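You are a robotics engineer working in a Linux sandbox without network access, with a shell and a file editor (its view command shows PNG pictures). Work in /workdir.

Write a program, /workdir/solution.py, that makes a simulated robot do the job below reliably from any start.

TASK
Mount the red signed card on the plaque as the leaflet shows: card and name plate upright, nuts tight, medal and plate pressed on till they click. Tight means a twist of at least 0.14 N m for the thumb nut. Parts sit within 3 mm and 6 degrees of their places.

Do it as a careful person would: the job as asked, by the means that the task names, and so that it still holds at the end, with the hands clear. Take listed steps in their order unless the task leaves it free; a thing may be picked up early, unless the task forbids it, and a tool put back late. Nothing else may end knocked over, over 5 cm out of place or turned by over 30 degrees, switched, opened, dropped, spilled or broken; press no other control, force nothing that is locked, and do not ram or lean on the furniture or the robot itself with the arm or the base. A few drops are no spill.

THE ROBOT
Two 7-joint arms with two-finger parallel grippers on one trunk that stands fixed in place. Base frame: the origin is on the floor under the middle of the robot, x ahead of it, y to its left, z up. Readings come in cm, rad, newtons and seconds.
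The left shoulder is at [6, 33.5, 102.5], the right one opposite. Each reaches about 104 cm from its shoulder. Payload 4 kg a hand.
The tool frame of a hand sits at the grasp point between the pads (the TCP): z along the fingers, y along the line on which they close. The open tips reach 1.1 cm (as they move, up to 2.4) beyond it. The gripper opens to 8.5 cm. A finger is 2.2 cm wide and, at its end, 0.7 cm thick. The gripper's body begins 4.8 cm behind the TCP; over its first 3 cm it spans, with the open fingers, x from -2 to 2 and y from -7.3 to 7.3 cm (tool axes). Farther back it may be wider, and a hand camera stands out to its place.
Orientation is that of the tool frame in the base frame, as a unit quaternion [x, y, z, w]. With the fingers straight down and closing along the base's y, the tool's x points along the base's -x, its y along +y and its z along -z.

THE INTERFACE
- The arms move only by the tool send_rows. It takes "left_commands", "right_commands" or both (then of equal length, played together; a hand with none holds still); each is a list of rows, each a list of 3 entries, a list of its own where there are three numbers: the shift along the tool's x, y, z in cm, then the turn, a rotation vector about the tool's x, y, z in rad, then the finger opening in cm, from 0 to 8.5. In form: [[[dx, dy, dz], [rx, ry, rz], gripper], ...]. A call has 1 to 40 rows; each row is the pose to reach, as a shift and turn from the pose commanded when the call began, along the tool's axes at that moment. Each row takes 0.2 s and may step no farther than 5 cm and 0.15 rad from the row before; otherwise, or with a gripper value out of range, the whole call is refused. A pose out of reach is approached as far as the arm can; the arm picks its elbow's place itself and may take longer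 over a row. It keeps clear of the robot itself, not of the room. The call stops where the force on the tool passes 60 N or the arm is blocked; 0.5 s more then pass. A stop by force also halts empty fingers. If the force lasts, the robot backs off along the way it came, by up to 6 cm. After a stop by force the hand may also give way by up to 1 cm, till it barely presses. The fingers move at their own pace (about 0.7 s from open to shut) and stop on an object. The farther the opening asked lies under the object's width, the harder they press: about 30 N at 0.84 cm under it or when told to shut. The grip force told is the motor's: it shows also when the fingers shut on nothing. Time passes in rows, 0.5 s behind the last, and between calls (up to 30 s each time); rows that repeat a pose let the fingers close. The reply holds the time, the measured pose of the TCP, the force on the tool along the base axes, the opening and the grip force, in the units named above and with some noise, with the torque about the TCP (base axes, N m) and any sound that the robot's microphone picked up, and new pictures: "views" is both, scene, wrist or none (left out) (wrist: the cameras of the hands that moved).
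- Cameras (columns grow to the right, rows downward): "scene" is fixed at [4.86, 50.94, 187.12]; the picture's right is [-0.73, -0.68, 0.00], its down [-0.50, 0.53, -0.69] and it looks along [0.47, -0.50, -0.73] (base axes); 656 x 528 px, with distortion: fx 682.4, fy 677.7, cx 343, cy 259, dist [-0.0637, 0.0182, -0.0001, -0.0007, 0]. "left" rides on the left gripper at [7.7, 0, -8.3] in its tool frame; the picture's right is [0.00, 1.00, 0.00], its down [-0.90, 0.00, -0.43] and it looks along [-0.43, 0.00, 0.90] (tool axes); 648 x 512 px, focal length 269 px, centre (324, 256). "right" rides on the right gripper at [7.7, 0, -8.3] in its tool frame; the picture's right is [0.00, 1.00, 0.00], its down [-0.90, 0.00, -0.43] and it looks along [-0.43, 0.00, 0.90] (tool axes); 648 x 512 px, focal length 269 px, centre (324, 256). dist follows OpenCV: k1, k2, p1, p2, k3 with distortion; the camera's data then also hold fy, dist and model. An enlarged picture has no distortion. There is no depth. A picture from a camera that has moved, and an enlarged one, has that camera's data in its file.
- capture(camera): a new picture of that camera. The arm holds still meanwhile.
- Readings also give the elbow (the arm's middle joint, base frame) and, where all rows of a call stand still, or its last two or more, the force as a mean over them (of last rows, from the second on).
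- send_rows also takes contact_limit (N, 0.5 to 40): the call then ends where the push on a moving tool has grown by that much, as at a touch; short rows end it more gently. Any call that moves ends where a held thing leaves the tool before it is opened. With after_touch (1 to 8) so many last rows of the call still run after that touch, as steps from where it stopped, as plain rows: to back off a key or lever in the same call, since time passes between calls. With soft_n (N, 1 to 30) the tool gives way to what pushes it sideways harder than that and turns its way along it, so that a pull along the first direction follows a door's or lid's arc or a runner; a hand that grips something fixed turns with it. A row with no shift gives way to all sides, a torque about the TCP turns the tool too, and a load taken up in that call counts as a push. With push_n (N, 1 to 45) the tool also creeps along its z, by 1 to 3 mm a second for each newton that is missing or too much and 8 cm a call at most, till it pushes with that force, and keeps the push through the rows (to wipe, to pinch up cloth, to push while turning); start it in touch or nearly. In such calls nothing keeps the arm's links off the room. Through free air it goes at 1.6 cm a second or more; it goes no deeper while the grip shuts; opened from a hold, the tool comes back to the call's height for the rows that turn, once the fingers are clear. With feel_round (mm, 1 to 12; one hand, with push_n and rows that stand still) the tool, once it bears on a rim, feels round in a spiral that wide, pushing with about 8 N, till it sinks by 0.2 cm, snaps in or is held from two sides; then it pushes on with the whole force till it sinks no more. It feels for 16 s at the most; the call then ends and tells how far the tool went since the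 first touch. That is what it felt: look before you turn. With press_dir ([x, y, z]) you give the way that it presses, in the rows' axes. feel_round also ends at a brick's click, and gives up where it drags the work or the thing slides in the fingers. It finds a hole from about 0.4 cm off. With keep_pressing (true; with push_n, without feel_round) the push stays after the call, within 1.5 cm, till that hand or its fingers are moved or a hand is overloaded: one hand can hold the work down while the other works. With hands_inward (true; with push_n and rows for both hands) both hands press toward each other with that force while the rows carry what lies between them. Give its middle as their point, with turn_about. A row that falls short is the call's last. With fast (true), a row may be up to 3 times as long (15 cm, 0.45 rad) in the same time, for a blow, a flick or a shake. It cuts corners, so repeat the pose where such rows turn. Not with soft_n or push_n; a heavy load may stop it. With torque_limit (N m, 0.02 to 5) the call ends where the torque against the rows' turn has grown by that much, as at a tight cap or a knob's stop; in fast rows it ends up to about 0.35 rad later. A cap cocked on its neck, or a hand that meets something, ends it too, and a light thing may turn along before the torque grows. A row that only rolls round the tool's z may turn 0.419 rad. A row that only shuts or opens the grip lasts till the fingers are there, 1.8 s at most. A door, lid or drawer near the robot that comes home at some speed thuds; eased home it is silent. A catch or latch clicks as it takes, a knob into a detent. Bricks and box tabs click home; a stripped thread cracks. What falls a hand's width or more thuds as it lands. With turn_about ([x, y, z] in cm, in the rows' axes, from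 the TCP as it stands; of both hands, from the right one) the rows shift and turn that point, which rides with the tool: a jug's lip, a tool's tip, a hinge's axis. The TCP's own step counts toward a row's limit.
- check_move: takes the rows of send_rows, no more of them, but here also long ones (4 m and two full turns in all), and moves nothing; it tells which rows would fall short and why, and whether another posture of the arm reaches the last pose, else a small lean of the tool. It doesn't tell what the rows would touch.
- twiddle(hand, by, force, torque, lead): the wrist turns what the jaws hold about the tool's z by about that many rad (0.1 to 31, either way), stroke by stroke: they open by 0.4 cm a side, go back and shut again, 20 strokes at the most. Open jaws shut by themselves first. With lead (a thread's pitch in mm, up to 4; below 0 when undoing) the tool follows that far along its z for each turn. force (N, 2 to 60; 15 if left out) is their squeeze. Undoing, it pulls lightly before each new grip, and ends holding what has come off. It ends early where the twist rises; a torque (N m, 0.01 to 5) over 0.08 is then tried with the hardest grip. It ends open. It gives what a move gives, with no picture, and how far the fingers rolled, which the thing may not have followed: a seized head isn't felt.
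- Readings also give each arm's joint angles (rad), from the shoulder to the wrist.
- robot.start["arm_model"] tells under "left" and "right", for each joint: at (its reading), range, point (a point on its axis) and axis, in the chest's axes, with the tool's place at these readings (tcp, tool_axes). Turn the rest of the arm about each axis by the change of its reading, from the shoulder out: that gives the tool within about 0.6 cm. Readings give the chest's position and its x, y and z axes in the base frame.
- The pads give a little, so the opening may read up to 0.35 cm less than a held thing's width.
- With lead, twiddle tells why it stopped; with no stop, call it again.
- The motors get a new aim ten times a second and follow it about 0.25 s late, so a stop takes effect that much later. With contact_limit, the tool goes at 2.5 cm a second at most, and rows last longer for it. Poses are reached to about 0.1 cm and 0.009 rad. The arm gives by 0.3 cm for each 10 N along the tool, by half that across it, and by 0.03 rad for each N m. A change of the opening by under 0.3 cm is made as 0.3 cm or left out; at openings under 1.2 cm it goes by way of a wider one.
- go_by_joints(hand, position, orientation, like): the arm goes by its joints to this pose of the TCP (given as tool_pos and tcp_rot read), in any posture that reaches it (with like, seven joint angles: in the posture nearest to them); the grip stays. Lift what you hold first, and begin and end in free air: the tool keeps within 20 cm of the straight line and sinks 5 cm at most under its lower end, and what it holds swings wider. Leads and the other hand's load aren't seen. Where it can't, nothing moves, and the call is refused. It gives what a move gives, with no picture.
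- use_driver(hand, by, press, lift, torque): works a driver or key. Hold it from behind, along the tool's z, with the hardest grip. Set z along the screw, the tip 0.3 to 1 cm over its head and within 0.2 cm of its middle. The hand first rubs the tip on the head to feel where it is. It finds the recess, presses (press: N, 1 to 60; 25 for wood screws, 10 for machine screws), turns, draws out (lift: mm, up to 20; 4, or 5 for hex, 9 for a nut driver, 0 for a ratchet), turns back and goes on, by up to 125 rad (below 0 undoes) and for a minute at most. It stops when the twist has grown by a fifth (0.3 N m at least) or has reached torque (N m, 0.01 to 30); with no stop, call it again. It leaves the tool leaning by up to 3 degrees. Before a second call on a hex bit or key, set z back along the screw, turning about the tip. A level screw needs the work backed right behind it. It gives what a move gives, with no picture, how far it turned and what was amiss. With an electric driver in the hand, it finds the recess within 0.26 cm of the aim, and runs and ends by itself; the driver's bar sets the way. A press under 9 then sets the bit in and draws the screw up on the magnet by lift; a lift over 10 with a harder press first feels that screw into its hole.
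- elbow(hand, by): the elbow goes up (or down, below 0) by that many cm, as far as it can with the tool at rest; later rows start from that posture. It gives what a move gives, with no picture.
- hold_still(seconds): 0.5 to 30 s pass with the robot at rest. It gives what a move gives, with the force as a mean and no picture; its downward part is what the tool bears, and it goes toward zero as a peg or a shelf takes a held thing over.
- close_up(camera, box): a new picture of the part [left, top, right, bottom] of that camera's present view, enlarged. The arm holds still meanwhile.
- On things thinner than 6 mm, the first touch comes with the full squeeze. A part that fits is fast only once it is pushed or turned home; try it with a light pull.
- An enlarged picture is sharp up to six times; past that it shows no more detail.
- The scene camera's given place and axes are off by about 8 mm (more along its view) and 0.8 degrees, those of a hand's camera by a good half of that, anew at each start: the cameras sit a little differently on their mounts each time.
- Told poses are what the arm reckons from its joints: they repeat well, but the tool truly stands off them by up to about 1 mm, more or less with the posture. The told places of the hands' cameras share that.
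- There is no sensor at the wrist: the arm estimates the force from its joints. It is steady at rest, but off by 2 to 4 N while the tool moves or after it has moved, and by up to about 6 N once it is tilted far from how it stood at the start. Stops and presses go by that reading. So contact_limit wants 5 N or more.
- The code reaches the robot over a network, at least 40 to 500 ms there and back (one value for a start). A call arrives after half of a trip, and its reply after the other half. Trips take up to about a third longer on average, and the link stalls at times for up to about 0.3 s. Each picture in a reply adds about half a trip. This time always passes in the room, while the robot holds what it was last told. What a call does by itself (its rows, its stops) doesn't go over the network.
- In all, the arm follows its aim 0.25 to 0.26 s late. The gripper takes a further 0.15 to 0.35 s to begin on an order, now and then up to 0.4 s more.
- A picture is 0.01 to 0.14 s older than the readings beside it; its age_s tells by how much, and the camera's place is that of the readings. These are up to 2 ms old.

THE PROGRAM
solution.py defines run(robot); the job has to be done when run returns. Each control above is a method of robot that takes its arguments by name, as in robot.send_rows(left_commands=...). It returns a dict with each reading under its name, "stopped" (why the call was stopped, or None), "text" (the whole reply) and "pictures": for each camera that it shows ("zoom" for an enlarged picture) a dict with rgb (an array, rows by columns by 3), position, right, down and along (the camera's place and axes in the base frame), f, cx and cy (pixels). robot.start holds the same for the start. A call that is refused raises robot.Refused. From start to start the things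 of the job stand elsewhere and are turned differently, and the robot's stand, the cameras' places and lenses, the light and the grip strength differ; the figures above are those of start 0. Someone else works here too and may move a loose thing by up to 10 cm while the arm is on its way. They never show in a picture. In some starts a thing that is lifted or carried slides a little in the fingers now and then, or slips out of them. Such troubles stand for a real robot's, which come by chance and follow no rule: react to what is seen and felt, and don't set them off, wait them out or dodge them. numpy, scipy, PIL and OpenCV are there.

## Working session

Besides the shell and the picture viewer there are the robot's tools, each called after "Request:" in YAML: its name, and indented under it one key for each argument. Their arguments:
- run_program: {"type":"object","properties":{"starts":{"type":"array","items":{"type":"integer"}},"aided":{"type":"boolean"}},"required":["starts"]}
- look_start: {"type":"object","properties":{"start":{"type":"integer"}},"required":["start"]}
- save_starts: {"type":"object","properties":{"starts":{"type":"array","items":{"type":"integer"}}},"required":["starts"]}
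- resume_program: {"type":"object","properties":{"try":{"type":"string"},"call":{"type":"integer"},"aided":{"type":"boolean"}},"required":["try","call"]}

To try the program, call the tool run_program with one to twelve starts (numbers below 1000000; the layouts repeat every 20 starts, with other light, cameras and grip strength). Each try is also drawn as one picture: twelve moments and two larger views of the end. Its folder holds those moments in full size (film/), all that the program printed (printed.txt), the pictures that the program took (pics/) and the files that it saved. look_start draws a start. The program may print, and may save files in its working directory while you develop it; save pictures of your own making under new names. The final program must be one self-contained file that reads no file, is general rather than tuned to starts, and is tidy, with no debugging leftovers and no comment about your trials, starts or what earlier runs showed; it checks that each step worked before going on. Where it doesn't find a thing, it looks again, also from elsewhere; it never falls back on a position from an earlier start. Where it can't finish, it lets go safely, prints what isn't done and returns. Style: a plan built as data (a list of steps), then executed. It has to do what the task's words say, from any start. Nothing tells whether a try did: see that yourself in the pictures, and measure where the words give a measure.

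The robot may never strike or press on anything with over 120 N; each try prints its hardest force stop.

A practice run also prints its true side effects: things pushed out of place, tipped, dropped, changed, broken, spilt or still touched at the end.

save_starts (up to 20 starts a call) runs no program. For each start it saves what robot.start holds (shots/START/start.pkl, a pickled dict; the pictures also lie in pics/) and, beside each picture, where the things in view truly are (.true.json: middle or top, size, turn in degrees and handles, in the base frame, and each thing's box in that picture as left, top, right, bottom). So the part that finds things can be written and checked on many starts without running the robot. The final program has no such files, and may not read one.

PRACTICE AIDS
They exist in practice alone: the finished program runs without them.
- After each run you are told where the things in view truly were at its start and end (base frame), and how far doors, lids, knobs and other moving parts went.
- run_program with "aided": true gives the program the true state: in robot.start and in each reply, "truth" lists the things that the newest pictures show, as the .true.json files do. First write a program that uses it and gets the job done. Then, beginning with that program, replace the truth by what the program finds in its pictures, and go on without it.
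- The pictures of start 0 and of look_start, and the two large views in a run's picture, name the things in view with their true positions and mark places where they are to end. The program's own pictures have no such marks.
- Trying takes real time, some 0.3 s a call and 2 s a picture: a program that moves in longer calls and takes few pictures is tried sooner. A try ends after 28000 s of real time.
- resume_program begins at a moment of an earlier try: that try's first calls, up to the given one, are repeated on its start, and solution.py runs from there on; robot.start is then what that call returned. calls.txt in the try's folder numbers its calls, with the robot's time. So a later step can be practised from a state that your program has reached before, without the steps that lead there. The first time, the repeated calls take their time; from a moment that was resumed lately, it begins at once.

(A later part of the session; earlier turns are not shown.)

Request:
run_program:
  starts: [180,181,182,183,184,185,186,187,188,189,190,191]

```text
start 180: the program ran to its end; ended at 1620 s after 519 calls; force stops 0; side effects: none; picture: runs/024_start180/film.png
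truly, at the start (base frame, cm): walnut plaque middle [56.6, -8.1, 95.3], turned -89.0 degrees; card bed middle [56.5, 9.8, 95.6], turned -90.0 degrees; signed card middle [56.0, -34.5, 95.1], turned -89.0 degrees; acrylic cover middle [56.5, 20.2, 95.3], turned -90.0 degrees; thumb nut middle [60.6, 26.6, 93.7], turned 81.0 degrees; thumb nut middle [43.5, 26.7, 93.7], turned -90.0 degrees; thumb nut middle [43.6, 8.2, 93.8], turned -44.0 degrees; thumb nut middle [44.1, 0.7, 93.7], turned -173.0 degrees; football medal middle [43.4, -23.2, 94.6], turned -150.0 degrees; name plate middle [47.0, -45.1, 93.7], turned 6.0 degrees; parts rest middle [54.1, 15.0, 94.0], turned -90.0 degrees; parts rest middle [51.9, -29.4, 94.0], turned -89.0 degrees; signed card middle [55.7, -24.1, 95.1], turned -89.0 degrees; third cabinet shallow drawer middle [56.3, -5.7, 81.3], slid to 0.0 (shut 0.0, open 32.0); card plaque leaflet middle [76.2, -3.6, 106.3], turned -90.0 degrees
truly, at the end (base frame, cm): walnut plaque middle [56.6, -8.3, 95.3], turned -89.0 degrees; card bed middle [56.5, -4.2, 95.8], turned -89.0 degrees; signed card middle [56.4, -4.2, 96.1], turned -89.0 degrees; acrylic cover middle [56.5, -4.3, 96.7], turned -89.0 degrees; thumb nut middle [50.8, -6.7, 97.6], turned 104.0 degrees; thumb nut middle [50.8, -2.1, 97.6], turned -108.0 degrees; thumb nut middle [62.2, -1.9, 97.6], turned -140.0 degrees; thumb nut middle [62.2, -6.5, 97.6], turned 147.0 degrees; football medal middle [60.3, -13.2, 95.3], turned -89.0 degrees; name plate middle [53.1, -13.4, 95.3], turned -89.0 degrees; parts rest middle [51.9, -29.4, 94.0], turned -89.0 degrees; signed card middle [55.7, -24.1, 95.1], turned -89.0 degrees; parts rest middle [54.1, 15.0, 94.0], turned -90.0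 degrees; light tent button middle [34.7, -73.5, 113.0], slid to -0.0 (shut 0.0, open 0.2)
truly, parts that move: third cabinet shallow drawer slides from 0 (shut) to 320 (open) mm: 0 at the start, 0 to 0 on the way, 0 at the end; light tent button slides from 0 (shut) to 2 (open) mm: -0 at the start, -0 to -0 on the way, -0 at the end; third cabinet tool drawer slides from 0 (shut) to 320 (open) mm: 0 at the start, 0 to 0 on the way, 0 at the end; second cabinet shallow drawer slides from 0 (shut) to 320 (open) mm: 0 at the start, 0 to 0 on the way, 0 at the end; second cabinet tool drawer slides from 0 (shut) to 320 (open) mm: 0 at the start, 0 to 0 on the way, 0 at the end; third cabinet lowest drawer slides from 0 (shut) to 320 (open) mm: 0 at the start, 0 to 0 on the way, 0 at the end
set the card bed on the studs: the card bed has slipped out of the fingers
screw thumb nut 1 down tight: the thumb nut has slipped out of the fingers
The card is mounted.

start 181: the program ran to its end; ended at 1657 s after 578 calls; force stops 0; side effects: none; picture: runs/024_start181/film.png
truly, at the start (base frame, cm): walnut plaque middle [39.6, -13.8, 95.3], turned -97.0 degrees; card bed middle [41.5, 4.8, 95.6], turned -90.0 degrees; signed card middle [41.9, -40.7, 95.1], turned -90.0 degrees; acrylic cover middle [41.5, 15.2, 95.3], turned -90.0 degrees; thumb nut middle [28.8, 17.1, 93.9], turned -145.0 degrees; thumb nut middle [31.6, -0.9, 93.9], turned 92.0 degrees; thumb nut middle [31.6, 7.5, 94.5], turned -90.0 degrees; thumb nut middle [28.0, 11.7, 93.7], turned 121.0 degrees; football medal middle [32.0, -30.3, 94.8], turned -90.0 degrees; name plate middle [40.7, -49.3, 93.7], turned 30.0 degrees; card plaque leaflet middle [60.7, -4.7,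 106.3], turned -91.0 degrees; parts rest middle [39.1, 10.0, 94.0], turned -90.0 degrees; parts rest middle [37.8, -35.5, 94.0], turned -90.0 degrees; signed card middle [41.8, -30.3, 95.1], turned -90.0 degrees; third cabinet shallow drawer middle [41.3, -10.7, 81.3], slid to 0.0 (shut 0.0, open 32.0); light tent plug middle [71.8, -45.0, 106.0], turned -90.0 degrees
truly, at the end (base frame, cm): walnut plaque middle [39.6, -13.8, 95.3], turned -96.0 degrees; card bed middle [40.1, -9.7, 95.8], turned -96.0 degrees; signed card middle [40.1, -9.8, 96.1], turned -96.0 degrees; acrylic cover middle [40.1, -9.8, 96.7], turned -96.0 degrees; thumb nut middle [34.1, -11.5, 97.6], turned 105.0 degrees; thumb nut middle [46.0, -8.1, 97.6], turned -17.0 degrees; thumb nut middle [34.6, -6.9, 97.6], turned -124.0 degrees; thumb nut middle [45.5, -12.7, 97.6], turned 66.0 degrees; football medal middle [42.7, -19.1, 95.3], turned -94.0 degrees; name plate middle [35.5, -18.3, 95.3], turned -96.0 degrees; parts rest middle [37.8, -35.5, 94.0], turned -90.0 degrees; signed card middle [41.8, -30.3, 95.1], turned -90.0 degrees; parts rest middle [39.1, 10.0, 94.0], turned -90.0 degrees
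truly, parts that move: third cabinet shallow drawer slides from 0 (shut) to 320 (open) mm: 0 at the start, 0 to 0 on the way, 0 at the end; third cabinet tool drawer slides from 0 (shut) to 320 (open) mm: 0 at the start, 0 to 0 on the way, 0 at the end; second cabinet shallow drawer slides from 0 (shut) to 320 (open) mm: 0 at the start, 0 to 0 on the way, 0 at the end; third cabinet lowest drawer slides from 0 (shut) to 320 (open) mm: 0 at the start, 0 to 0 on the way, 0 at the end; second cabinet tool drawer slides from 0 (shut) to 320 (open) mm: 0 at the start, 0 to 0 on the way, 0 at the end
set the card bed on the studs: the card bed has slipped out of the fingers
set the card bed on the studs: the card bed has slipped out of the fingers
set the cover on the studs: the cover has slipped out of the fingers
set the cover on the studs: the cover has slipped out of the fingers
The card is mounted.

start 182: the program ran to its end; ended at 1634 s after 481 calls; force stops 0; side effects: none; picture: runs/024_start182/film.png
truly, at the start (base frame, cm): walnut plaque middle [49.7, -8.6, 95.3], turned -99.0 degrees; card bed middle [51.5, 9.8, 95.6], turned -90.0 degrees; signed card middle [51.3, -38.5, 95.1], turned -95.0 degrees; acrylic cover middle [51.5, 20.2, 95.3], turned -90.0 degrees; thumb nut middle [41.8, 26.8, 94.0], turned 0.0 degrees; thumb nut middle [38.2, 16.6, 93.7], turned 119.0 degrees; thumb nut middle [38.2, 25.2, 93.7], turned -2.0 degrees; thumb nut middle [38.5, 8.5, 94.0], turned -90.0 degrees; football medal middle [41.0, -33.8, 94.6], turned 65.0 degrees; name plate middle [39.1, -44.3, 93.7], turned -22.0 degrees; parts rest middle [47.8, -33.0, 94.0], turned -95.0 degrees; signed card middle [52.2, -28.1, 95.1], turned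 -95.0 degrees; parts rest middle [49.1, 15.0, 94.0], turned -90.0 degrees; card plaque leaflet middle [70.9, 4.8, 106.3], turned -90.0 degrees; third cabinet shallow drawer middle [51.3, -5.7, 81.3], slid to 0.0 (shut 0.0, open 32.0)
truly, at the end (base frame, cm): walnut plaque middle [49.8, -8.4, 95.3], turned -98.0 degrees; card bed middle [50.3, -4.5, 95.8], turned -98.0 degrees; signed card middle [50.3, -4.5, 96.1], turned -98.0 degrees; acrylic cover middle [50.4, -4.5, 96.7], turned -98.0 degrees; thumb nut middle [56.3, -3.0, 97.6], turned 52.0 degrees; thumb nut middle [55.6, -7.6, 97.6], turned 81.0 degrees; thumb nut middle [45.0, -1.4, 97.6], turned -33.0 degrees; thumb nut middle [44.4, -6.0, 97.6], turned 76.0 degrees; football medal middle [52.6, -13.9, 95.3], turned 82.0 degrees; name plate middle [45.5, -12.9, 95.3], turned -98.0 degrees; parts rest middle [47.8, -33.0, 94.0], turned -95.0 degrees; signed card middle [52.2, -28.1, 95.1], turned -95.0 degrees; parts rest middle [49.1, 15.0, 94.0], turned -90.0 degrees
truly, parts that move: third cabinet shallow drawer slides from 0 (shut) to 320 (open) mm: 0 at the start, 0 to 0 on the way, 0 at the end; third cabinet tool drawer slides from 0 (shut) to 320 (open) mm: 0 at the start, 0 to 0 on the way, 0 at the end; second cabinet shallow drawer slides from 0 (shut) to 320 (open) mm: 0 at the start, 0 to 0 on the way, 0 at the end; second cabinet tool drawer slides from 0 (shut) to 320 (open) mm: 0 at the start, 0 to 0 on the way, 0 at the end
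The card is mounted.

start 183: the program ran to its end; ended at 1739 s after 542 calls; force stops 0; side effects: none; picture: runs/024_start183/film.png
truly, at the start (base frame, cm): walnut plaque middle [58.9, -14.7, 95.3], turned -174.0 degrees; card bed middle [61.4, 1.3, 95.6], turned -94.0 degrees; signed card middle [61.7, -45.2, 95.1], turned -87.0 degrees; acrylic cover middle [62.1, 11.7, 95.3], turned -94.0 degrees; thumb nut middle [56.2, 22.5, 93.7], turned 7.0 degrees; thumb nut middle [48.8, 14.8, 94.0], turned 96.0 degrees; thumb nut middle [51.7, 4.7, 94.5], turned -94.0 degrees; thumb nut middle [46.0, -1.0, 93.7], turned 107.0 degrees; football medal middle [49.2, -33.1, 94.5], turned -141.0 degrees; name plate middle [49.5, -40.3, 94.5], turned 102.0 degrees; parts rest middle [59.3, 6.7, 94.0], turned -94.0 degrees; signed card middle [61.2, -34.8, 95.1], turned -87.0 degrees; parts rest middle [57.5, -40.2, 94.0], turned -87.0 degrees
truly, at the end (base frame, cm): walnut plaque middle [58.9, -14.7, 95.3], turned -174.0 degrees; card bed middle [62.9, -14.2, 95.8], turned 6.0 degrees; signed card middle [63.0, -14.2, 96.1], turned -174.0 degrees; acrylic cover middle [62.8, -14.2, 96.7], turned 6.0 degrees; thumb nut middle [61.2, -20.2, 97.6], turned -53.0 degrees; thumb nut middle [65.8, -19.7, 97.6], turned -84.0 degrees; thumb nut middle [64.5, -8.3, 97.6], turned -115.0 degrees; thumb nut middle [59.9, -8.8, 97.6], turned -123.0 degrees; football medal middle [54.3, -18.8, 95.3], turned -173.0 degrees; name plate middle [53.5, -11.7, 95.3], turned -174.0 degrees; parts rest middle [57.5, -40.2, 94.0], turned -87.0 degrees; signed card middle [61.2, -34.8, 95.1], turned -87.0 degrees
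truly, parts that move: third cabinet shallow drawer slides from 0 (shut) to 320 (open) mm: 0 at the start, 0 to 0 on the way, 0 at the end; third cabinet tool drawer slides from 0 (shut) to 320 (open) mm: 0 at the start, 0 to 0 on the way, 0 at the end; second cabinet shallow drawer slides from 0 (shut) to 320 (open) mm: 0 at the start, 0 to 0 on the way, 0 at the end; second cabinet tool drawer slides from 0 (shut) to 320 (open) mm: 0 at the start, 0 to 0 on the way, 0 at the end; third cabinet lowest drawer slides from 0 (shut) to 320 (open) mm: 0 at the start, 0 to 0 on the way, 0 at the end
The card is mounted.

start 184: the program ran to its end; ended at 1623 s after 519 calls; force stops 0; side effects: none; picture: runs/024_start184/film.png
truly, at the start (base frame, cm): walnut plaque middle [43.8, 5.6, 95.3], turned -86.0 degrees; card bed middle [46.5, 24.8, 95.6], turned -90.0 degrees; signed card middle [47.9, -21.1, 95.1], turned -91.0 degrees; acrylic cover middle [46.5, 35.2, 95.3], turned -90.0 degrees; thumb nut middle [46.9, 41.9, 93.7], turned -8.0 degrees; thumb nut middle [35.8, 18.3, 93.7], turned -81.0 degrees; thumb nut middle [33.1, 25.2, 93.7], turned 167.0 degrees; thumb nut middle [33.1, 41.3, 93.7], turned 83.0 degrees; football medal middle [38.1, -29.1, 93.7], turned 2.0 degrees; name plate middle [38.3, -16.1, 94.5], turned -21.0 degrees; parts rest middle [44.1, 30.0, 94.0], turned -90.0 degrees; signed card middle [48.0, -10.7, 95.1], turned -91.0 degrees; parts rest middle [44.0, -15.8, 94.0], turned -91.0 degrees; card plaque leaflet middle [66.2, 12.2, 106.3], turned -89.0 degrees; third cabinet shallow drawer middle [46.3, 9.3, 81.3], slid to 0.0 (shut 0.0, open 32.0); light tent plug middle [76.8, -25.0, 106.0], turned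 -90.0 degrees
truly, at the end (base frame, cm): walnut plaque middle [43.7, 5.7, 95.3], turned -85.0 degrees; card bed middle [43.4, 9.7, 95.8], turned 94.0 degrees; signed card middle [43.4, 9.7, 96.1], turned -85.0 degrees; acrylic cover middle [43.4, 9.6, 96.7], turned -85.0 degrees; thumb nut middle [37.9, 6.9, 97.6], turned -162.0 degrees; thumb nut middle [48.9, 12.4, 97.6], turned -77.0 degrees; thumb nut middle [37.5, 11.5, 97.6], turned 110.0 degrees; thumb nut middle [49.2, 7.8, 97.6], turned 67.0 degrees; football medal middle [47.7, 1.0, 95.3], turned 95.0 degrees; name plate middle [40.5, 0.4, 95.3], turned -86.0 degrees; light tent button middle [24.7, -58.5, 113.0], slid to -0.0 (shut 0.0, open 0.2); parts rest middle [44.1, 30.0, 94.0], turned -90.0 degrees; parts rest middle [44.0, -15.8, 94.0], turned -91.0 degrees; signed card middle [48.0, -10.7, 95.1], turned -91.0 degrees
truly, parts that move: third cabinet shallow drawer slides from 0 (shut) to 320 (open) mm: 0 at the start, 0 to 0 on the way, 0 at the end; light tent button slides from 0 (shut) to 2 (open) mm: -0 at the start, -0 to -0 on the way, -0 at the end; second cabinet shallow drawer slides from 0 (shut) to 320 (open) mm: 0 at the start, 0 to 0 on the way, 0 at the end; third cabinet tool drawer slides from 0 (shut) to 320 (open) mm: 0 at the start, 0 to 0 on the way, 0 at the end; second cabinet tool drawer slides from 0 (shut) to 320 (open) mm: 0 at the start, 0 to 0 on the way, 0 at the end
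set the card bed on the studs: the card bed has slipped out of the fingers
set the card bed on the studs: the card bed has slipped out of the fingers
screw thumb nut 3 down tight: the thumb nut has slipped out of the fingers
screw thumb nut 3 down tight: the thumb nut did not come tight
The card is mounted.

start 185: the program ran to its end; ended at 1495 s after 453 calls; force stops 0; side effects: none; picture: runs/024_start185/film.png
truly, at the start (base frame, cm): walnut plaque middle [44.8, 7.1, 95.3], turned -89.0 degrees; card bed middle [46.5, 24.8, 95.6], turned -90.0 degrees; signed card middle [47.1, -22.6, 95.1], turned -87.0 degrees; acrylic cover middle [46.5, 35.2, 95.3], turned -90.0 degrees; thumb nut middle [35.8, 38.7, 94.5], turned 74.0 degrees; thumb nut middle [46.1, 41.7, 93.7], turned -109.0 degrees; thumb nut middle [33.7, 26.6, 93.8], turned -28.0 degrees; thumb nut middle [36.6, 22.5, 94.5], turned -90.0 degrees; football medal middle [57.1, -22.2, 93.7], turned 173.0 degrees; name plate middle [33.7, -20.0, 94.5], turned -166.0 degrees; signed card middle [46.5, -12.2, 95.1], turned -87.0 degrees; parts rest middle [42.8, -17.6, 94.0], turned -87.0 degrees; parts rest middle [44.1, 30.0, 94.0], turned -90.0 degrees; card plaque leaflet middle [66.1, 9.8, 106.3], turned -89.0 degrees; third cabinet shallow drawer middle [46.3, 9.3, 81.3], slid to 0.0 (shut 0.0, open 32.0); light tent plug middle [76.8, -25.0, 106.0], turned -90.0 degrees
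truly, at the end (base frame, cm): walnut plaque middle [44.5, 6.7, 95.3], turned -90.0 degrees; card bed middle [44.5, 10.7, 95.8], turned -90.0 degrees; signed card middle [44.6, 10.7, 96.1], turned -90.0 degrees; acrylic cover middle [44.6, 10.7, 96.7], turned -90.0 degrees; thumb nut middle [38.8, 13.0, 97.6], turned 30.0 degrees; thumb nut middle [50.2, 13.0, 97.6], turned 110.0 degrees; thumb nut middle [38.8, 8.4, 97.6], turned -68.0 degrees; thumb nut middle [50.2, 8.4, 97.6], turned -126.0 degrees; football medal middle [48.2, 1.7, 95.3], turned -90.0 degrees; name plate middle [41.0, 1.7, 95.3], turned -89.0 degrees; parts rest middle [44.1, 30.0, 94.0], turned -90.0 degrees; parts rest middle [42.8, -17.6, 94.0], turned -87.0 degrees; signed card middle [46.5, -12.2, 95.1], turned -87.0 degrees
truly, parts that move: third cabinet shallow drawer slides from 0 (shut) to 320 (open) mm: 0 at the start, 0 to 0 on the way, 0 at the end; third cabinet tool drawer slides from 0 (shut) to 320 (open) mm: 0 at the start, 0 to 0 on the way, 0 at the end; second cabinet shallow drawer slides from 0 (shut) to 320 (open) mm: 0 at the start, 0 to 0 on the way, 0 at the end; second cabinet tool drawer slides from 0 (shut) to 320 (open) mm: 0 at the start, 0 to 0 on the way, 0 at the end; third cabinet lowest drawer slides from 0 (shut) to 320 (open) mm: 0 at the start, 0 to 0 on the way, 0 at the end
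lay the red card upright in the bed: the red card does not sit home
The card is mounted.

start 186: the program ran to its end; ended at 1520 s after 505 calls; force stops 0; side effects: none; picture: runs/024_start186/film.png
truly, at the start (base frame, cm): walnut plaque middle [44.1, -3.7, 95.3], turned -91.0 degrees; card bed middle [47.0, 17.1, 95.6], turned -89.0 degrees; signed card middle [49.0, -30.2, 95.1], turned -90.0 degrees; acrylic cover middle [46.7, 27.5, 95.3], turned -89.0 degrees; thumb nut middle [33.3, 29.3, 93.7], turned -80.0 degrees; thumb nut middle [36.9, 24.5, 94.5], turned -89.0 degrees; thumb nut middle [37.0, 19.5, 94.5], turned -89.0 degrees; thumb nut middle [37.1, 14.5, 94.5], turned -89.0 degrees; football medal middle [52.9, -37.6, 93.7], turned -115.0 degrees; name plate middle [43.7, -39.5, 93.7], turned -82.0 degrees; signed card middle [49.1, -19.8, 95.1], turned -90.0 degrees; parts rest middle [45.1, -25.0, 94.0], turned -90.0 degrees; parts rest middle [44.4, 22.2, 94.0], turned -89.0 degrees; card plaque leaflet middle [67.0, 3.3, 106.3], turned -90.0 degrees; third cabinet shallow drawer middle [46.3, -0.7, 81.3], slid to 0.0 (shut 0.0, open 32.0)
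truly, at the end (base frame, cm): walnut plaque middle [44.1, -3.6, 95.3], turned -91.0 degrees; card bed middle [44.3, 0.4, 95.8], turned -91.0 degrees; signed card middle [44.3, 0.5, 96.1], turned -91.0 degrees; acrylic cover middle [44.2, 0.4, 96.7], turned -91.0 degrees; thumb nut middle [38.5, -1.8, 97.6], turned -109.0 degrees; thumb nut middle [38.6, 2.8, 97.6], turned -116.0 degrees; thumb nut middle [49.9, -2.0, 97.6], turned -119.0 degrees; thumb nut middle [50.0, 2.6, 97.6], turned -100.0 degrees; football medal middle [47.6, -8.7, 95.3], turned -91.0 degrees; name plate middle [40.4, -8.5, 95.3], turned -91.0 degrees; parts rest middle [45.1, -25.0, 94.0], turned -90.0 degrees; parts rest middle [44.4, 22.2, 94.0], turned -89.0 degrees; signed card middle [49.1, -19.8, 95.1], turned -90.0 degrees
truly, parts that move: third cabinet shallow drawer slides from 0 (shut) to 320 (open) mm: 0 at the start, 0 to 0 on the way, 0 at the end; third cabinet tool drawer slides from 0 (shut) to 320 (open) mm: 0 at the start, 0 to 0 on the way, 0 at the end; second cabinet shallow drawer slides from 0 (shut) to 320 (open) mm: 0 at the start, 0 to 0 on the way, 0 at the end; second cabinet tool drawer slides from 0 (shut) to 320 (open) mm: 0 at the start, 0 to 0 on the way, 0 at the end
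set the cover on the studs: the cover has slipped out of the fingers
screw thumb nut 4 down tight: the thumb nut has slipped out of the fingers
The card is mounted.

start 187: the program ran to its end; ended at 1513 s after 425 calls; force stops 0; side effects: none; picture: runs/024_start187/film.png
truly, at the start (base frame, cm): walnut plaque middle [50.4, 6.9, 95.3], turned -92.0 degrees; card bed middle [51.5, 24.8, 95.6], turned -90.0 degrees; signed card middle [53.1, -25.5, 95.1], turned -89.0 degrees; acrylic cover middle [51.5, 35.2, 95.3], turned -90.0 degrees; thumb nut middle [39.2, 41.6, 93.7], turned 171.0 degrees; thumb nut middle [56.4, 41.9, 93.7], turned 164.0 degrees; thumb nut middle [41.6, 27.5, 94.5], turned -90.0 degrees; thumb nut middle [42.3, 20.5, 94.5], turned 74.0 degrees; football medal middle [39.2, -31.9, 93.8], turned -135.0 degrees; name plate middle [38.7, -23.5, 94.3], turned 6.0 degrees; parts rest middle [49.1, 30.0, 94.0], turned -90.0 degrees; signed card middle [52.9, -15.1, 95.1], turned -89.0 degrees; parts rest middle [49.0, -20.4, 94.0], turned -89.0 degrees; card plaque leaflet middle [70.6, 9.8, 106.3], turned -89.0 degrees; third cabinet shallow drawer middle [51.3, 9.3, 81.3], slid to 0.0 (shut 0.0, open 32.0)
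truly, at the end (base frame, cm): walnut plaque middle [50.3, 6.9, 95.3], turned -92.0 degrees; card bed middle [50.5, 10.8, 95.8], turned -92.0 degrees; signed card middle [50.5, 10.8, 96.1], turned -92.0 degrees; acrylic cover middle [50.5, 10.9, 96.7], turned -92.0 degrees; thumb nut middle [56.1, 8.4, 97.6], turned 175.0 degrees; thumb nut middle [44.7, 8.8, 97.6], turned 12.0 degrees; thumb nut middle [44.8, 13.4, 97.6], turned -125.0 degrees; thumb nut middle [56.2, 13.0, 97.6], turned 53.0 degrees; football medal middle [53.7, 1.7, 95.3], turned -92.0 degrees; name plate middle [46.5, 2.0, 95.3], turned -92.0 degrees; parts rest middle [49.1, 30.0, 94.0], turned -90.0 degrees; parts rest middle [49.0, -20.4, 94.0], turned -89.0 degrees; signed card middle [52.9, -15.1, 95.1], turned -89.0 degrees
truly, parts that move: third cabinet shallow drawer slides from 0 (shut) to 320 (open) mm: 0 at the start, 0 to 0 on the way, 0 at the end; third cabinet tool drawer slides from 0 (shut) to 320 (open) mm: 0 at the start, 0 to 0 on the way, 0 at the end; second cabinet shallow drawer slides from 0 (shut) to 320 (open) mm: 0 at the start, 0 to 0 on the way, 0 at the end; second cabinet tool drawer slides from 0 (shut) to 320 (open) mm: 0 at the start, 0 to 0 on the way, 0 at the end; third cabinet lowest drawer slides from 0 (shut) to 320 (open) mm: 0 at the start, 0 to 0 on the way, 0 at the end
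The card is mounted.

start 188: the program ran to its end; ended at 1648 s after 512 calls; force stops 0; side effects: none; picture: runs/024_start188/film.png
truly, at the start (base frame, cm): walnut plaque middle [40.2, -3.0, 95.3], turned -96.0 degrees; card bed middle [41.7, 14.6, 95.6], turned -89.0 degrees; signed card middle [43.1, -31.2, 95.1], turned -90.0 degrees; acrylic cover middle [41.6, 25.0, 95.3], turned -89.0 degrees; thumb nut middle [41.1, 31.9, 93.7], turned 166.0 degrees; thumb nut middle [31.8, 22.2, 94.5], turned -89.0 degrees; thumb nut middle [28.2, 17.8, 94.0], turned -89.0 degrees; thumb nut middle [31.9, 12.2, 94.5], turned -89.0 degrees; football medal middle [31.1, -39.5, 93.7], turned 61.0 degrees; name plate middle [52.7, -25.1, 93.7], turned 100.0 degrees; signed card middle [43.1, -20.8, 95.1], turned -90.0 degrees; parts rest middle [39.1, -26.0, 94.0], turned -90.0 degrees; parts rest middle [39.3, 19.8, 94.0], turned -89.0 degrees; card plaque leaflet middle [61.0, 1.0, 106.3], turned -90.0 degrees; light tent plug middle [71.8, -35.0, 106.0], turned -90.0 degrees; third cabinet shallow drawer middle [41.3, -0.7, 81.3], slid to 0.0 (shut 0.0, open 32.0)
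truly, at the end (base frame, cm): walnut plaque middle [40.2, -2.8, 95.3], turned -96.0 degrees; card bed middle [40.6, 1.2, 95.8], turned -96.0 degrees; signed card middle [40.6, 1.2, 96.1], turned -96.0 degrees; acrylic cover middle [40.6, 1.2, 96.7], turned -96.0 degrees; thumb nut middle [46.5, 2.8, 97.6], turned 143.0 degrees; thumb nut middle [35.2, 4.0, 97.6], turned -124.0 degrees; thumb nut middle [34.7, -0.6, 97.6], turned 52.0 degrees; thumb nut middle [46.0, -1.7, 97.6], turned -104.0 degrees; football medal middle [43.3, -8.2, 95.3], turned 80.0 degrees; name plate middle [36.1, -7.5, 95.3], turned -96.0 degrees; parts rest middle [39.1, -26.0, 94.0], turned -90.0 degrees; parts rest middle [39.3, 19.8, 94.0], turned -89.0 degrees; signed card middle [43.1, -20.8, 95.1], turned -90.0 degrees
truly, parts that move: third cabinet shallow drawer slides from 0 (shut) to 320 (open) mm: 0 at the start, 0 to 0 on the way, 0 at the end; light tent button slides from 0 (shut) to 2 (open) mm: -0 at the start, -0 to -0 on the way, -0 at the end; second cabinet shallow drawer slides from 0 (shut) to 320 (open) mm: 0 at the start, 0 to 0 on the way, 0 at the end; third cabinet tool drawer slides from 0 (shut) to 320 (open) mm: 0 at the start, 0 to 0 on the way, 0 at the end
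screw thumb nut 4 down tight: the thumb nut has slipped out of the fingers
The card is mounted.

start 189: the program ran to its end; ended at 1508 s after 480 calls; force stops 0; side effects: none; picture: runs/024_start189/film.png
truly, at the start (base frame, cm): walnut plaque middle [48.5, -13.7, 95.3], turned -91.0 degrees; card bed middle [51.5, 4.8, 95.6], turned -90.0 degrees; signed card middle [52.4, -40.8, 95.1], turned -95.0 degrees; acrylic cover middle [51.5, 15.2, 95.3], turned -90.0 degrees; thumb nut middle [42.1, 1.8, 94.5], turned 127.0 degrees; thumb nut middle [40.8, 8.1, 94.5], turned 21.0 degrees; thumb nut middle [55.0, -1.4, 93.7], turned 164.0 degrees; thumb nut middle [58.0, 21.8, 93.7], turned -45.0 degrees; football medal middle [44.3, -50.6, 93.7], turned 0.0 degrees; name plate middle [43.8, -34.2, 94.5], turned -16.0 degrees; parts rest middle [48.9, -35.2, 94.0], turned -95.0 degrees; signed card middle [53.4, -30.4, 95.1], turned -95.0 degrees; parts rest middle [49.1, 10.0, 94.0], turned -90.0 degrees; card plaque leaflet middle [71.0, -9.0, 106.3], turned -90.0 degrees; third cabinet shallow drawer middle [51.3, -10.7, 81.3], slid to 0.0 (shut 0.0, open 32.0); light tent plug middle [81.8, -45.0, 106.0], turned -90.0 degrees
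truly, at the end (base frame, cm): walnut plaque middle [48.6, -13.7, 95.3], turned -90.0 degrees; card bed middle [48.6, -9.7, 95.8], turned -91.0 degrees; signed card middle [48.6, -9.7, 96.1], turned -90.0 degrees; acrylic cover middle [48.6, -9.7, 96.7], turned -91.0 degrees; thumb nut middle [54.3, -12.0, 97.6], turned 124.0 degrees; thumb nut middle [42.9, -7.4, 97.6], turned -35.0 degrees; thumb nut middle [42.9, -12.0, 97.6], turned 77.0 degrees; thumb nut middle [54.3, -7.4, 97.6], turned -167.0 degrees; football medal middle [52.1, -18.7, 95.3], turned 90.0 degrees; name plate middle [44.9, -18.7, 95.3], turned -91.0 degrees; parts rest middle [48.9, -35.2, 94.0], turned -95.0 degrees; signed card middle [53.4, -30.4, 95.1], turned -95.0 degrees; parts rest middle [49.1, 10.0, 94.0], turned -90.0 degrees
truly, parts that move: third cabinet shallow drawer slides from 0 (shut) to 320 (open) mm: 0 at the start, 0 to 0 on the way, 0 at the end; third cabinet tool drawer slides from 0 (shut) to 320 (open) mm: 0 at the start, 0 to 0 on the way, 0 at the end; second cabinet shallow drawer slides from 0 (shut) to 320 (open) mm: 0 at the start, 0 to 0 on the way, 0 at the end; second cabinet tool drawer slides from 0 (shut) to 320 (open) mm: 0 at the start, 0 to 0 on the way, 0 at the end; third cabinet lowest drawer slides from 0 (shut) to 320 (open) mm: 0 at the start, 0 to 0 on the way, 0 at the end
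screw thumb nut 2 down tight: the fingers did not close properly on the thumb nut
The card is mounted.

start 190: the program ran to its end; ended at 1520 s after 467 calls; force stops 0; side effects: none; picture: runs/024_start190/film.png
truly, at the start (base frame, cm): walnut plaque middle [55.3, 6.0, 95.3], turned 95.0 degrees; card bed middle [56.4, 23.6, 95.6], turned -86.0 degrees; signed card middle [56.7, -23.1, 95.1], turned -88.0 degrees; acrylic cover middle [55.7, 33.9, 95.3], turned -86.0 degrees; thumb nut middle [63.6, 41.7, 93.7], turned -75.0 degrees; thumb nut middle [42.6, 31.4, 94.0], turned -75.0 degrees; thumb nut middle [46.3, 25.6, 94.5], turned -86.0 degrees; thumb nut middle [46.6, 20.6, 94.5], turned -86.0 degrees; football medal middle [66.6, -20.9, 93.7], turned -35.0 degrees; name plate middle [58.6, -30.7, 93.7], turned -140.0 degrees; light tent button middle [34.7, -58.5, 113.0], slid to -0.0 (shut 0.0, open 0.2); parts rest middle [53.6, 28.6, 94.0], turned -86.0 degrees
truly, at the end (base frame, cm): walnut plaque middle [55.4, 6.0, 95.3], turned 96.0 degrees; card bed middle [55.8, 2.0, 95.8], turned -84.0 degrees; signed card middle [55.8, 2.0, 96.1], turned 96.0 degrees; acrylic cover middle [55.8, 2.0, 96.7], turned -84.0 degrees; thumb nut middle [50.4, -0.8, 97.6], turned -163.0 degrees; thumb nut middle [61.3, 4.9, 97.6], turned -165.0 degrees; thumb nut middle [61.7, 0.3, 97.6], turned -119.0 degrees; thumb nut middle [49.9, 3.7, 97.6], turned -111.0 degrees; football medal middle [51.3, 10.6, 95.3], turned -84.0 degrees; name plate middle [58.5, 11.4, 95.3], turned 96.0 degrees; parts rest middle [53.6, 28.6, 94.0], turned -86.0 degrees; parts rest middle [52.5, -18.0, 94.0], turned -88.0 degrees; signed card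 middle [56.4, -12.7, 95.1], turned -88.0 degrees
truly, parts that move: light tent button slides from 0 (shut) to 2 (open) mm: -0 at the start, -0 to -0 on the way, -0 at the end; third cabinet shallow drawer slides from 0 (shut) to 320 (open) mm: 0 at the start, 0 to 0 on the way, 0 at the end; third cabinet tool drawer slides from 0 (shut) to 320 (open) mm: 0 at the start, 0 to 0 on the way, 0 at the end; second cabinet shallow drawer slides from 0 (shut) to 320 (open) mm: 0 at the start, 0 to 0 on the way, 0 at the end; third cabinet lowest drawer slides from 0 (shut) to 320 (open) mm: 0 at the start, 0 to 0 on the way, 0 at the end; second cabinet tool drawer slides from 0 (shut) to 320 (open) mm: 0 at the start, 0 to 0 on the way, 0 at the end
screw thumb nut 3 down tight: the thumb nut has slipped out of the fingers
screw thumb nut 4 down tight: the thumb nut has slipped out of the fingers
The card is mounted.

start 191: the program ran to its end; ended at 1874 s after 658 calls; force stops 0; side effects: none; picture: runs/024_start191/film.png
truly, at the start (base frame, cm): walnut plaque middle [45.7, 3.1, 95.3], turned -86.0 degrees; card bed middle [46.5, 19.8, 95.6], turned -90.0 degrees; signed card middle [46.4, -25.7, 95.1], turned -91.0 degrees; acrylic cover middle [46.5, 30.2, 95.3], turned -90.0 degrees; thumb nut middle [33.1, 16.6, 93.7], turned 82.0 degrees; thumb nut middle [34.8, 23.9, 94.5], turned -19.0 degrees; thumb nut middle [38.1, 36.9, 93.7], turned -121.0 degrees; thumb nut middle [57.9, 36.2, 93.7], turned 151.0 degrees; football medal middle [47.2, -34.5, 93.7], turned -77.0 degrees; name plate middle [40.3, -35.3, 93.7], turned 42.0 degrees; signed card middle [46.6, -15.3, 95.1], turned -91.0 degrees; parts rest middle [42.5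, -20.4, 94.0], turned -91.0 degrees; parts rest middle [44.1, 25.0, 94.0], turned -90.0 degrees; card plaque leaflet middle [66.0, 6.0, 106.3], turned -90.0 degrees; third cabinet shallow drawer middle [46.3, 4.3, 81.3], slid to 0.0 (shut 0.0, open 32.0)
truly, at the end (base frame, cm): walnut plaque middle [45.6, 3.2, 95.3], turned -86.0 degrees; card bed middle [45.3, 7.2, 95.8], turned -86.0 degrees; signed card middle [45.3, 7.2, 96.1], turned -86.0 degrees; acrylic cover middle [45.3, 7.2, 96.7], turned -86.0 degrees; thumb nut middle [39.8, 4.4, 97.6], turned 15.0 degrees; thumb nut middle [39.5, 9.0, 97.6], turned -24.0 degrees; thumb nut middle [51.2, 5.3, 97.6], turned -92.0 degrees; thumb nut middle [50.9, 9.8, 97.6], turned -157.0 degrees; football medal middle [49.6, -1.6, 95.3], turned -86.0 degrees; name plate middle [42.4, -2.1, 95.3], turned -86.0 degrees; parts rest middle [44.1, 25.0, 94.0], turned -90.0 degrees; parts rest middle [42.5, -20.4, 94.0], turned -91.0 degrees; signed card middle [46.6, -15.3, 95.1], turned -91.0 degrees
truly, parts that move: third cabinet shallow drawer slides from 0 (shut) to 320 (open) mm: 0 at the start, 0 to 0 on the way, 0 at the end; third cabinet tool drawer slides from 0 (shut) to 320 (open) mm: 0 at the start, 0 to 0 on the way, 0 at the end; second cabinet shallow drawer slides from 0 (shut) to 320 (open) mm: 0 at the start, 0 to 0 on the way, 0 at the end; second cabinet tool drawer slides from 0 (shut) to 320 (open) mm: 0 at the start, 0 to 0 on the way, 0 at the end
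set the card bed on the studs: the card bed has slipped out of the fingers
lay the red card upright in the bed: the red card does not sit home
screw thumb nut 3 down tight: the thumb nut has slipped out of the fingers
The card is mounted.
```

```bash
cd /workdir; cmp solution.py /tmp/solution_024.py && echo same; ls runs/024_start180; ls runs/024_start180/film; head -5 runs/024_start180/calls.txt | cut -c1-300; grep -n -i "twiddle" runs/024_start184/calls.txt | cut -c1-300
```

```text
same
calls.txt
film
film.png
pics
printed.txt
solution.py
00_0s.png
01_57s.png
02_97s.png
03_148s.png
04_210s.png
05_297s.png
06_410s.png
07_567s.png
08_906s.png
09_1136s.png
10_1366s.png
11_1620s.png
1 7.9 s go_by_joints
2 16.7 s go_by_joints
3 18.5 s send_rows
4 19.7 s hold_still
5 19.9 s close_up
299:299 608.7 s twiddle
300:300 680.0 s twiddle
301:301 719.6 s twiddle
333:333 839.4 s twiddle
334:334 910.3 s twiddle
335:335 949.6 s twiddle
383:383 1078.5 s twiddle
384:384 1155.3 s twiddle
385:385 1212.4 s twiddle
398:398 1242.6 s twiddle
426:426 1346.1 s twiddle
427:427 1417.7 s twiddle
428:428 1464.3 s twiddle
```

View /workdir/runs/024_start184/film.png

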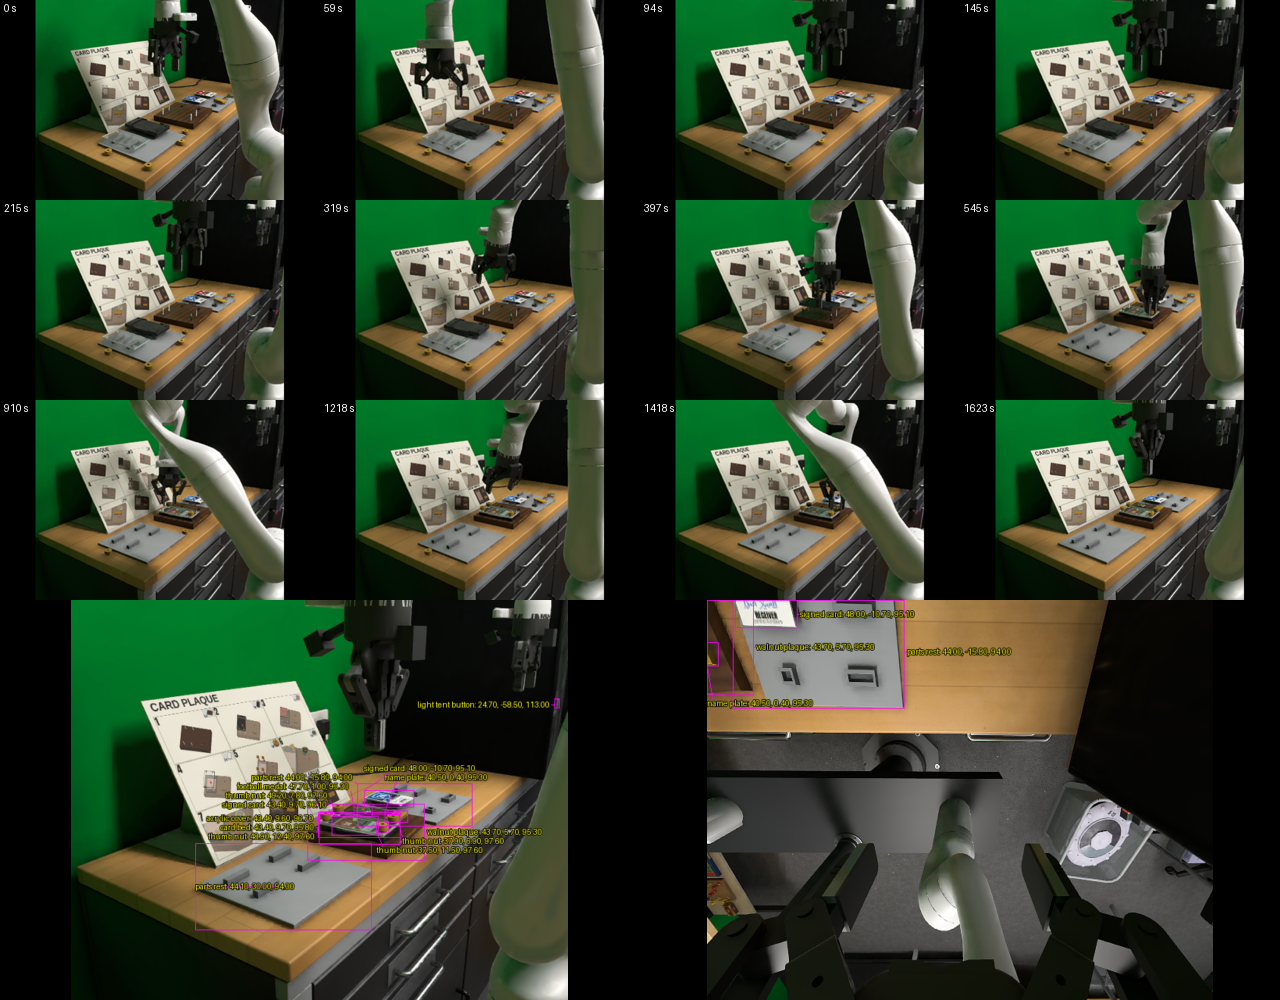

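```bash
cd /workdir; cat > tmp/endviews.py <<'E'
"""endviews.py out.png run_dir... : the last enlarged view of each try"""
import sys,glob,cv2,numpy as np,re
tiles=[]
for d in sys.argv[2:]:
    fs=sorted(glob.glob(d+'/pics/*zoom*.png'),key=lambda f:int(re.findall(r'\d+',f.split('/')[-1])[0]))
    im=cv2.resize(cv2.imread(fs[-1]),(486,384),interpolation=cv2.INTER_AREA)
    cv2.putText(im,d.split('start')[-1],(6,26),0,.9,(0,255,255),2); tiles.append(im)
while len(tiles)%4: tiles.append(np.zeros_like(tiles[0]))
cv2.imwrite(sys.argv[1],np.vstack([np.hstack(tiles[i:i+4]) for i in range(0,len(tiles),4)]))
E
ls runs/024_start180/pics | tail -4; python3 tmp/endviews.py tmp/end024.png runs/024_start*; for d in runs/024_start*; do echo -n "$d twiddles: "; grep -c twiddle $d/calls.txt; done
```

```text
571_zoom.json
571_zoom.png
574_zoom.json
574_zoom.png
runs/024_start180 twiddles: 12
runs/024_start181 twiddles: 12
runs/024_start182 twiddles: 12
runs/024_start183 twiddles: 12
runs/024_start184 twiddles: 13
runs/024_start185 twiddles: 12
runs/024_start186 twiddles: 12
runs/024_start187 twiddles: 12
runs/024_start188 twiddles: 12
runs/024_start189 twiddles: 12
runs/024_start190 twiddles: 12
runs/024_start191 twiddles: 12
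```

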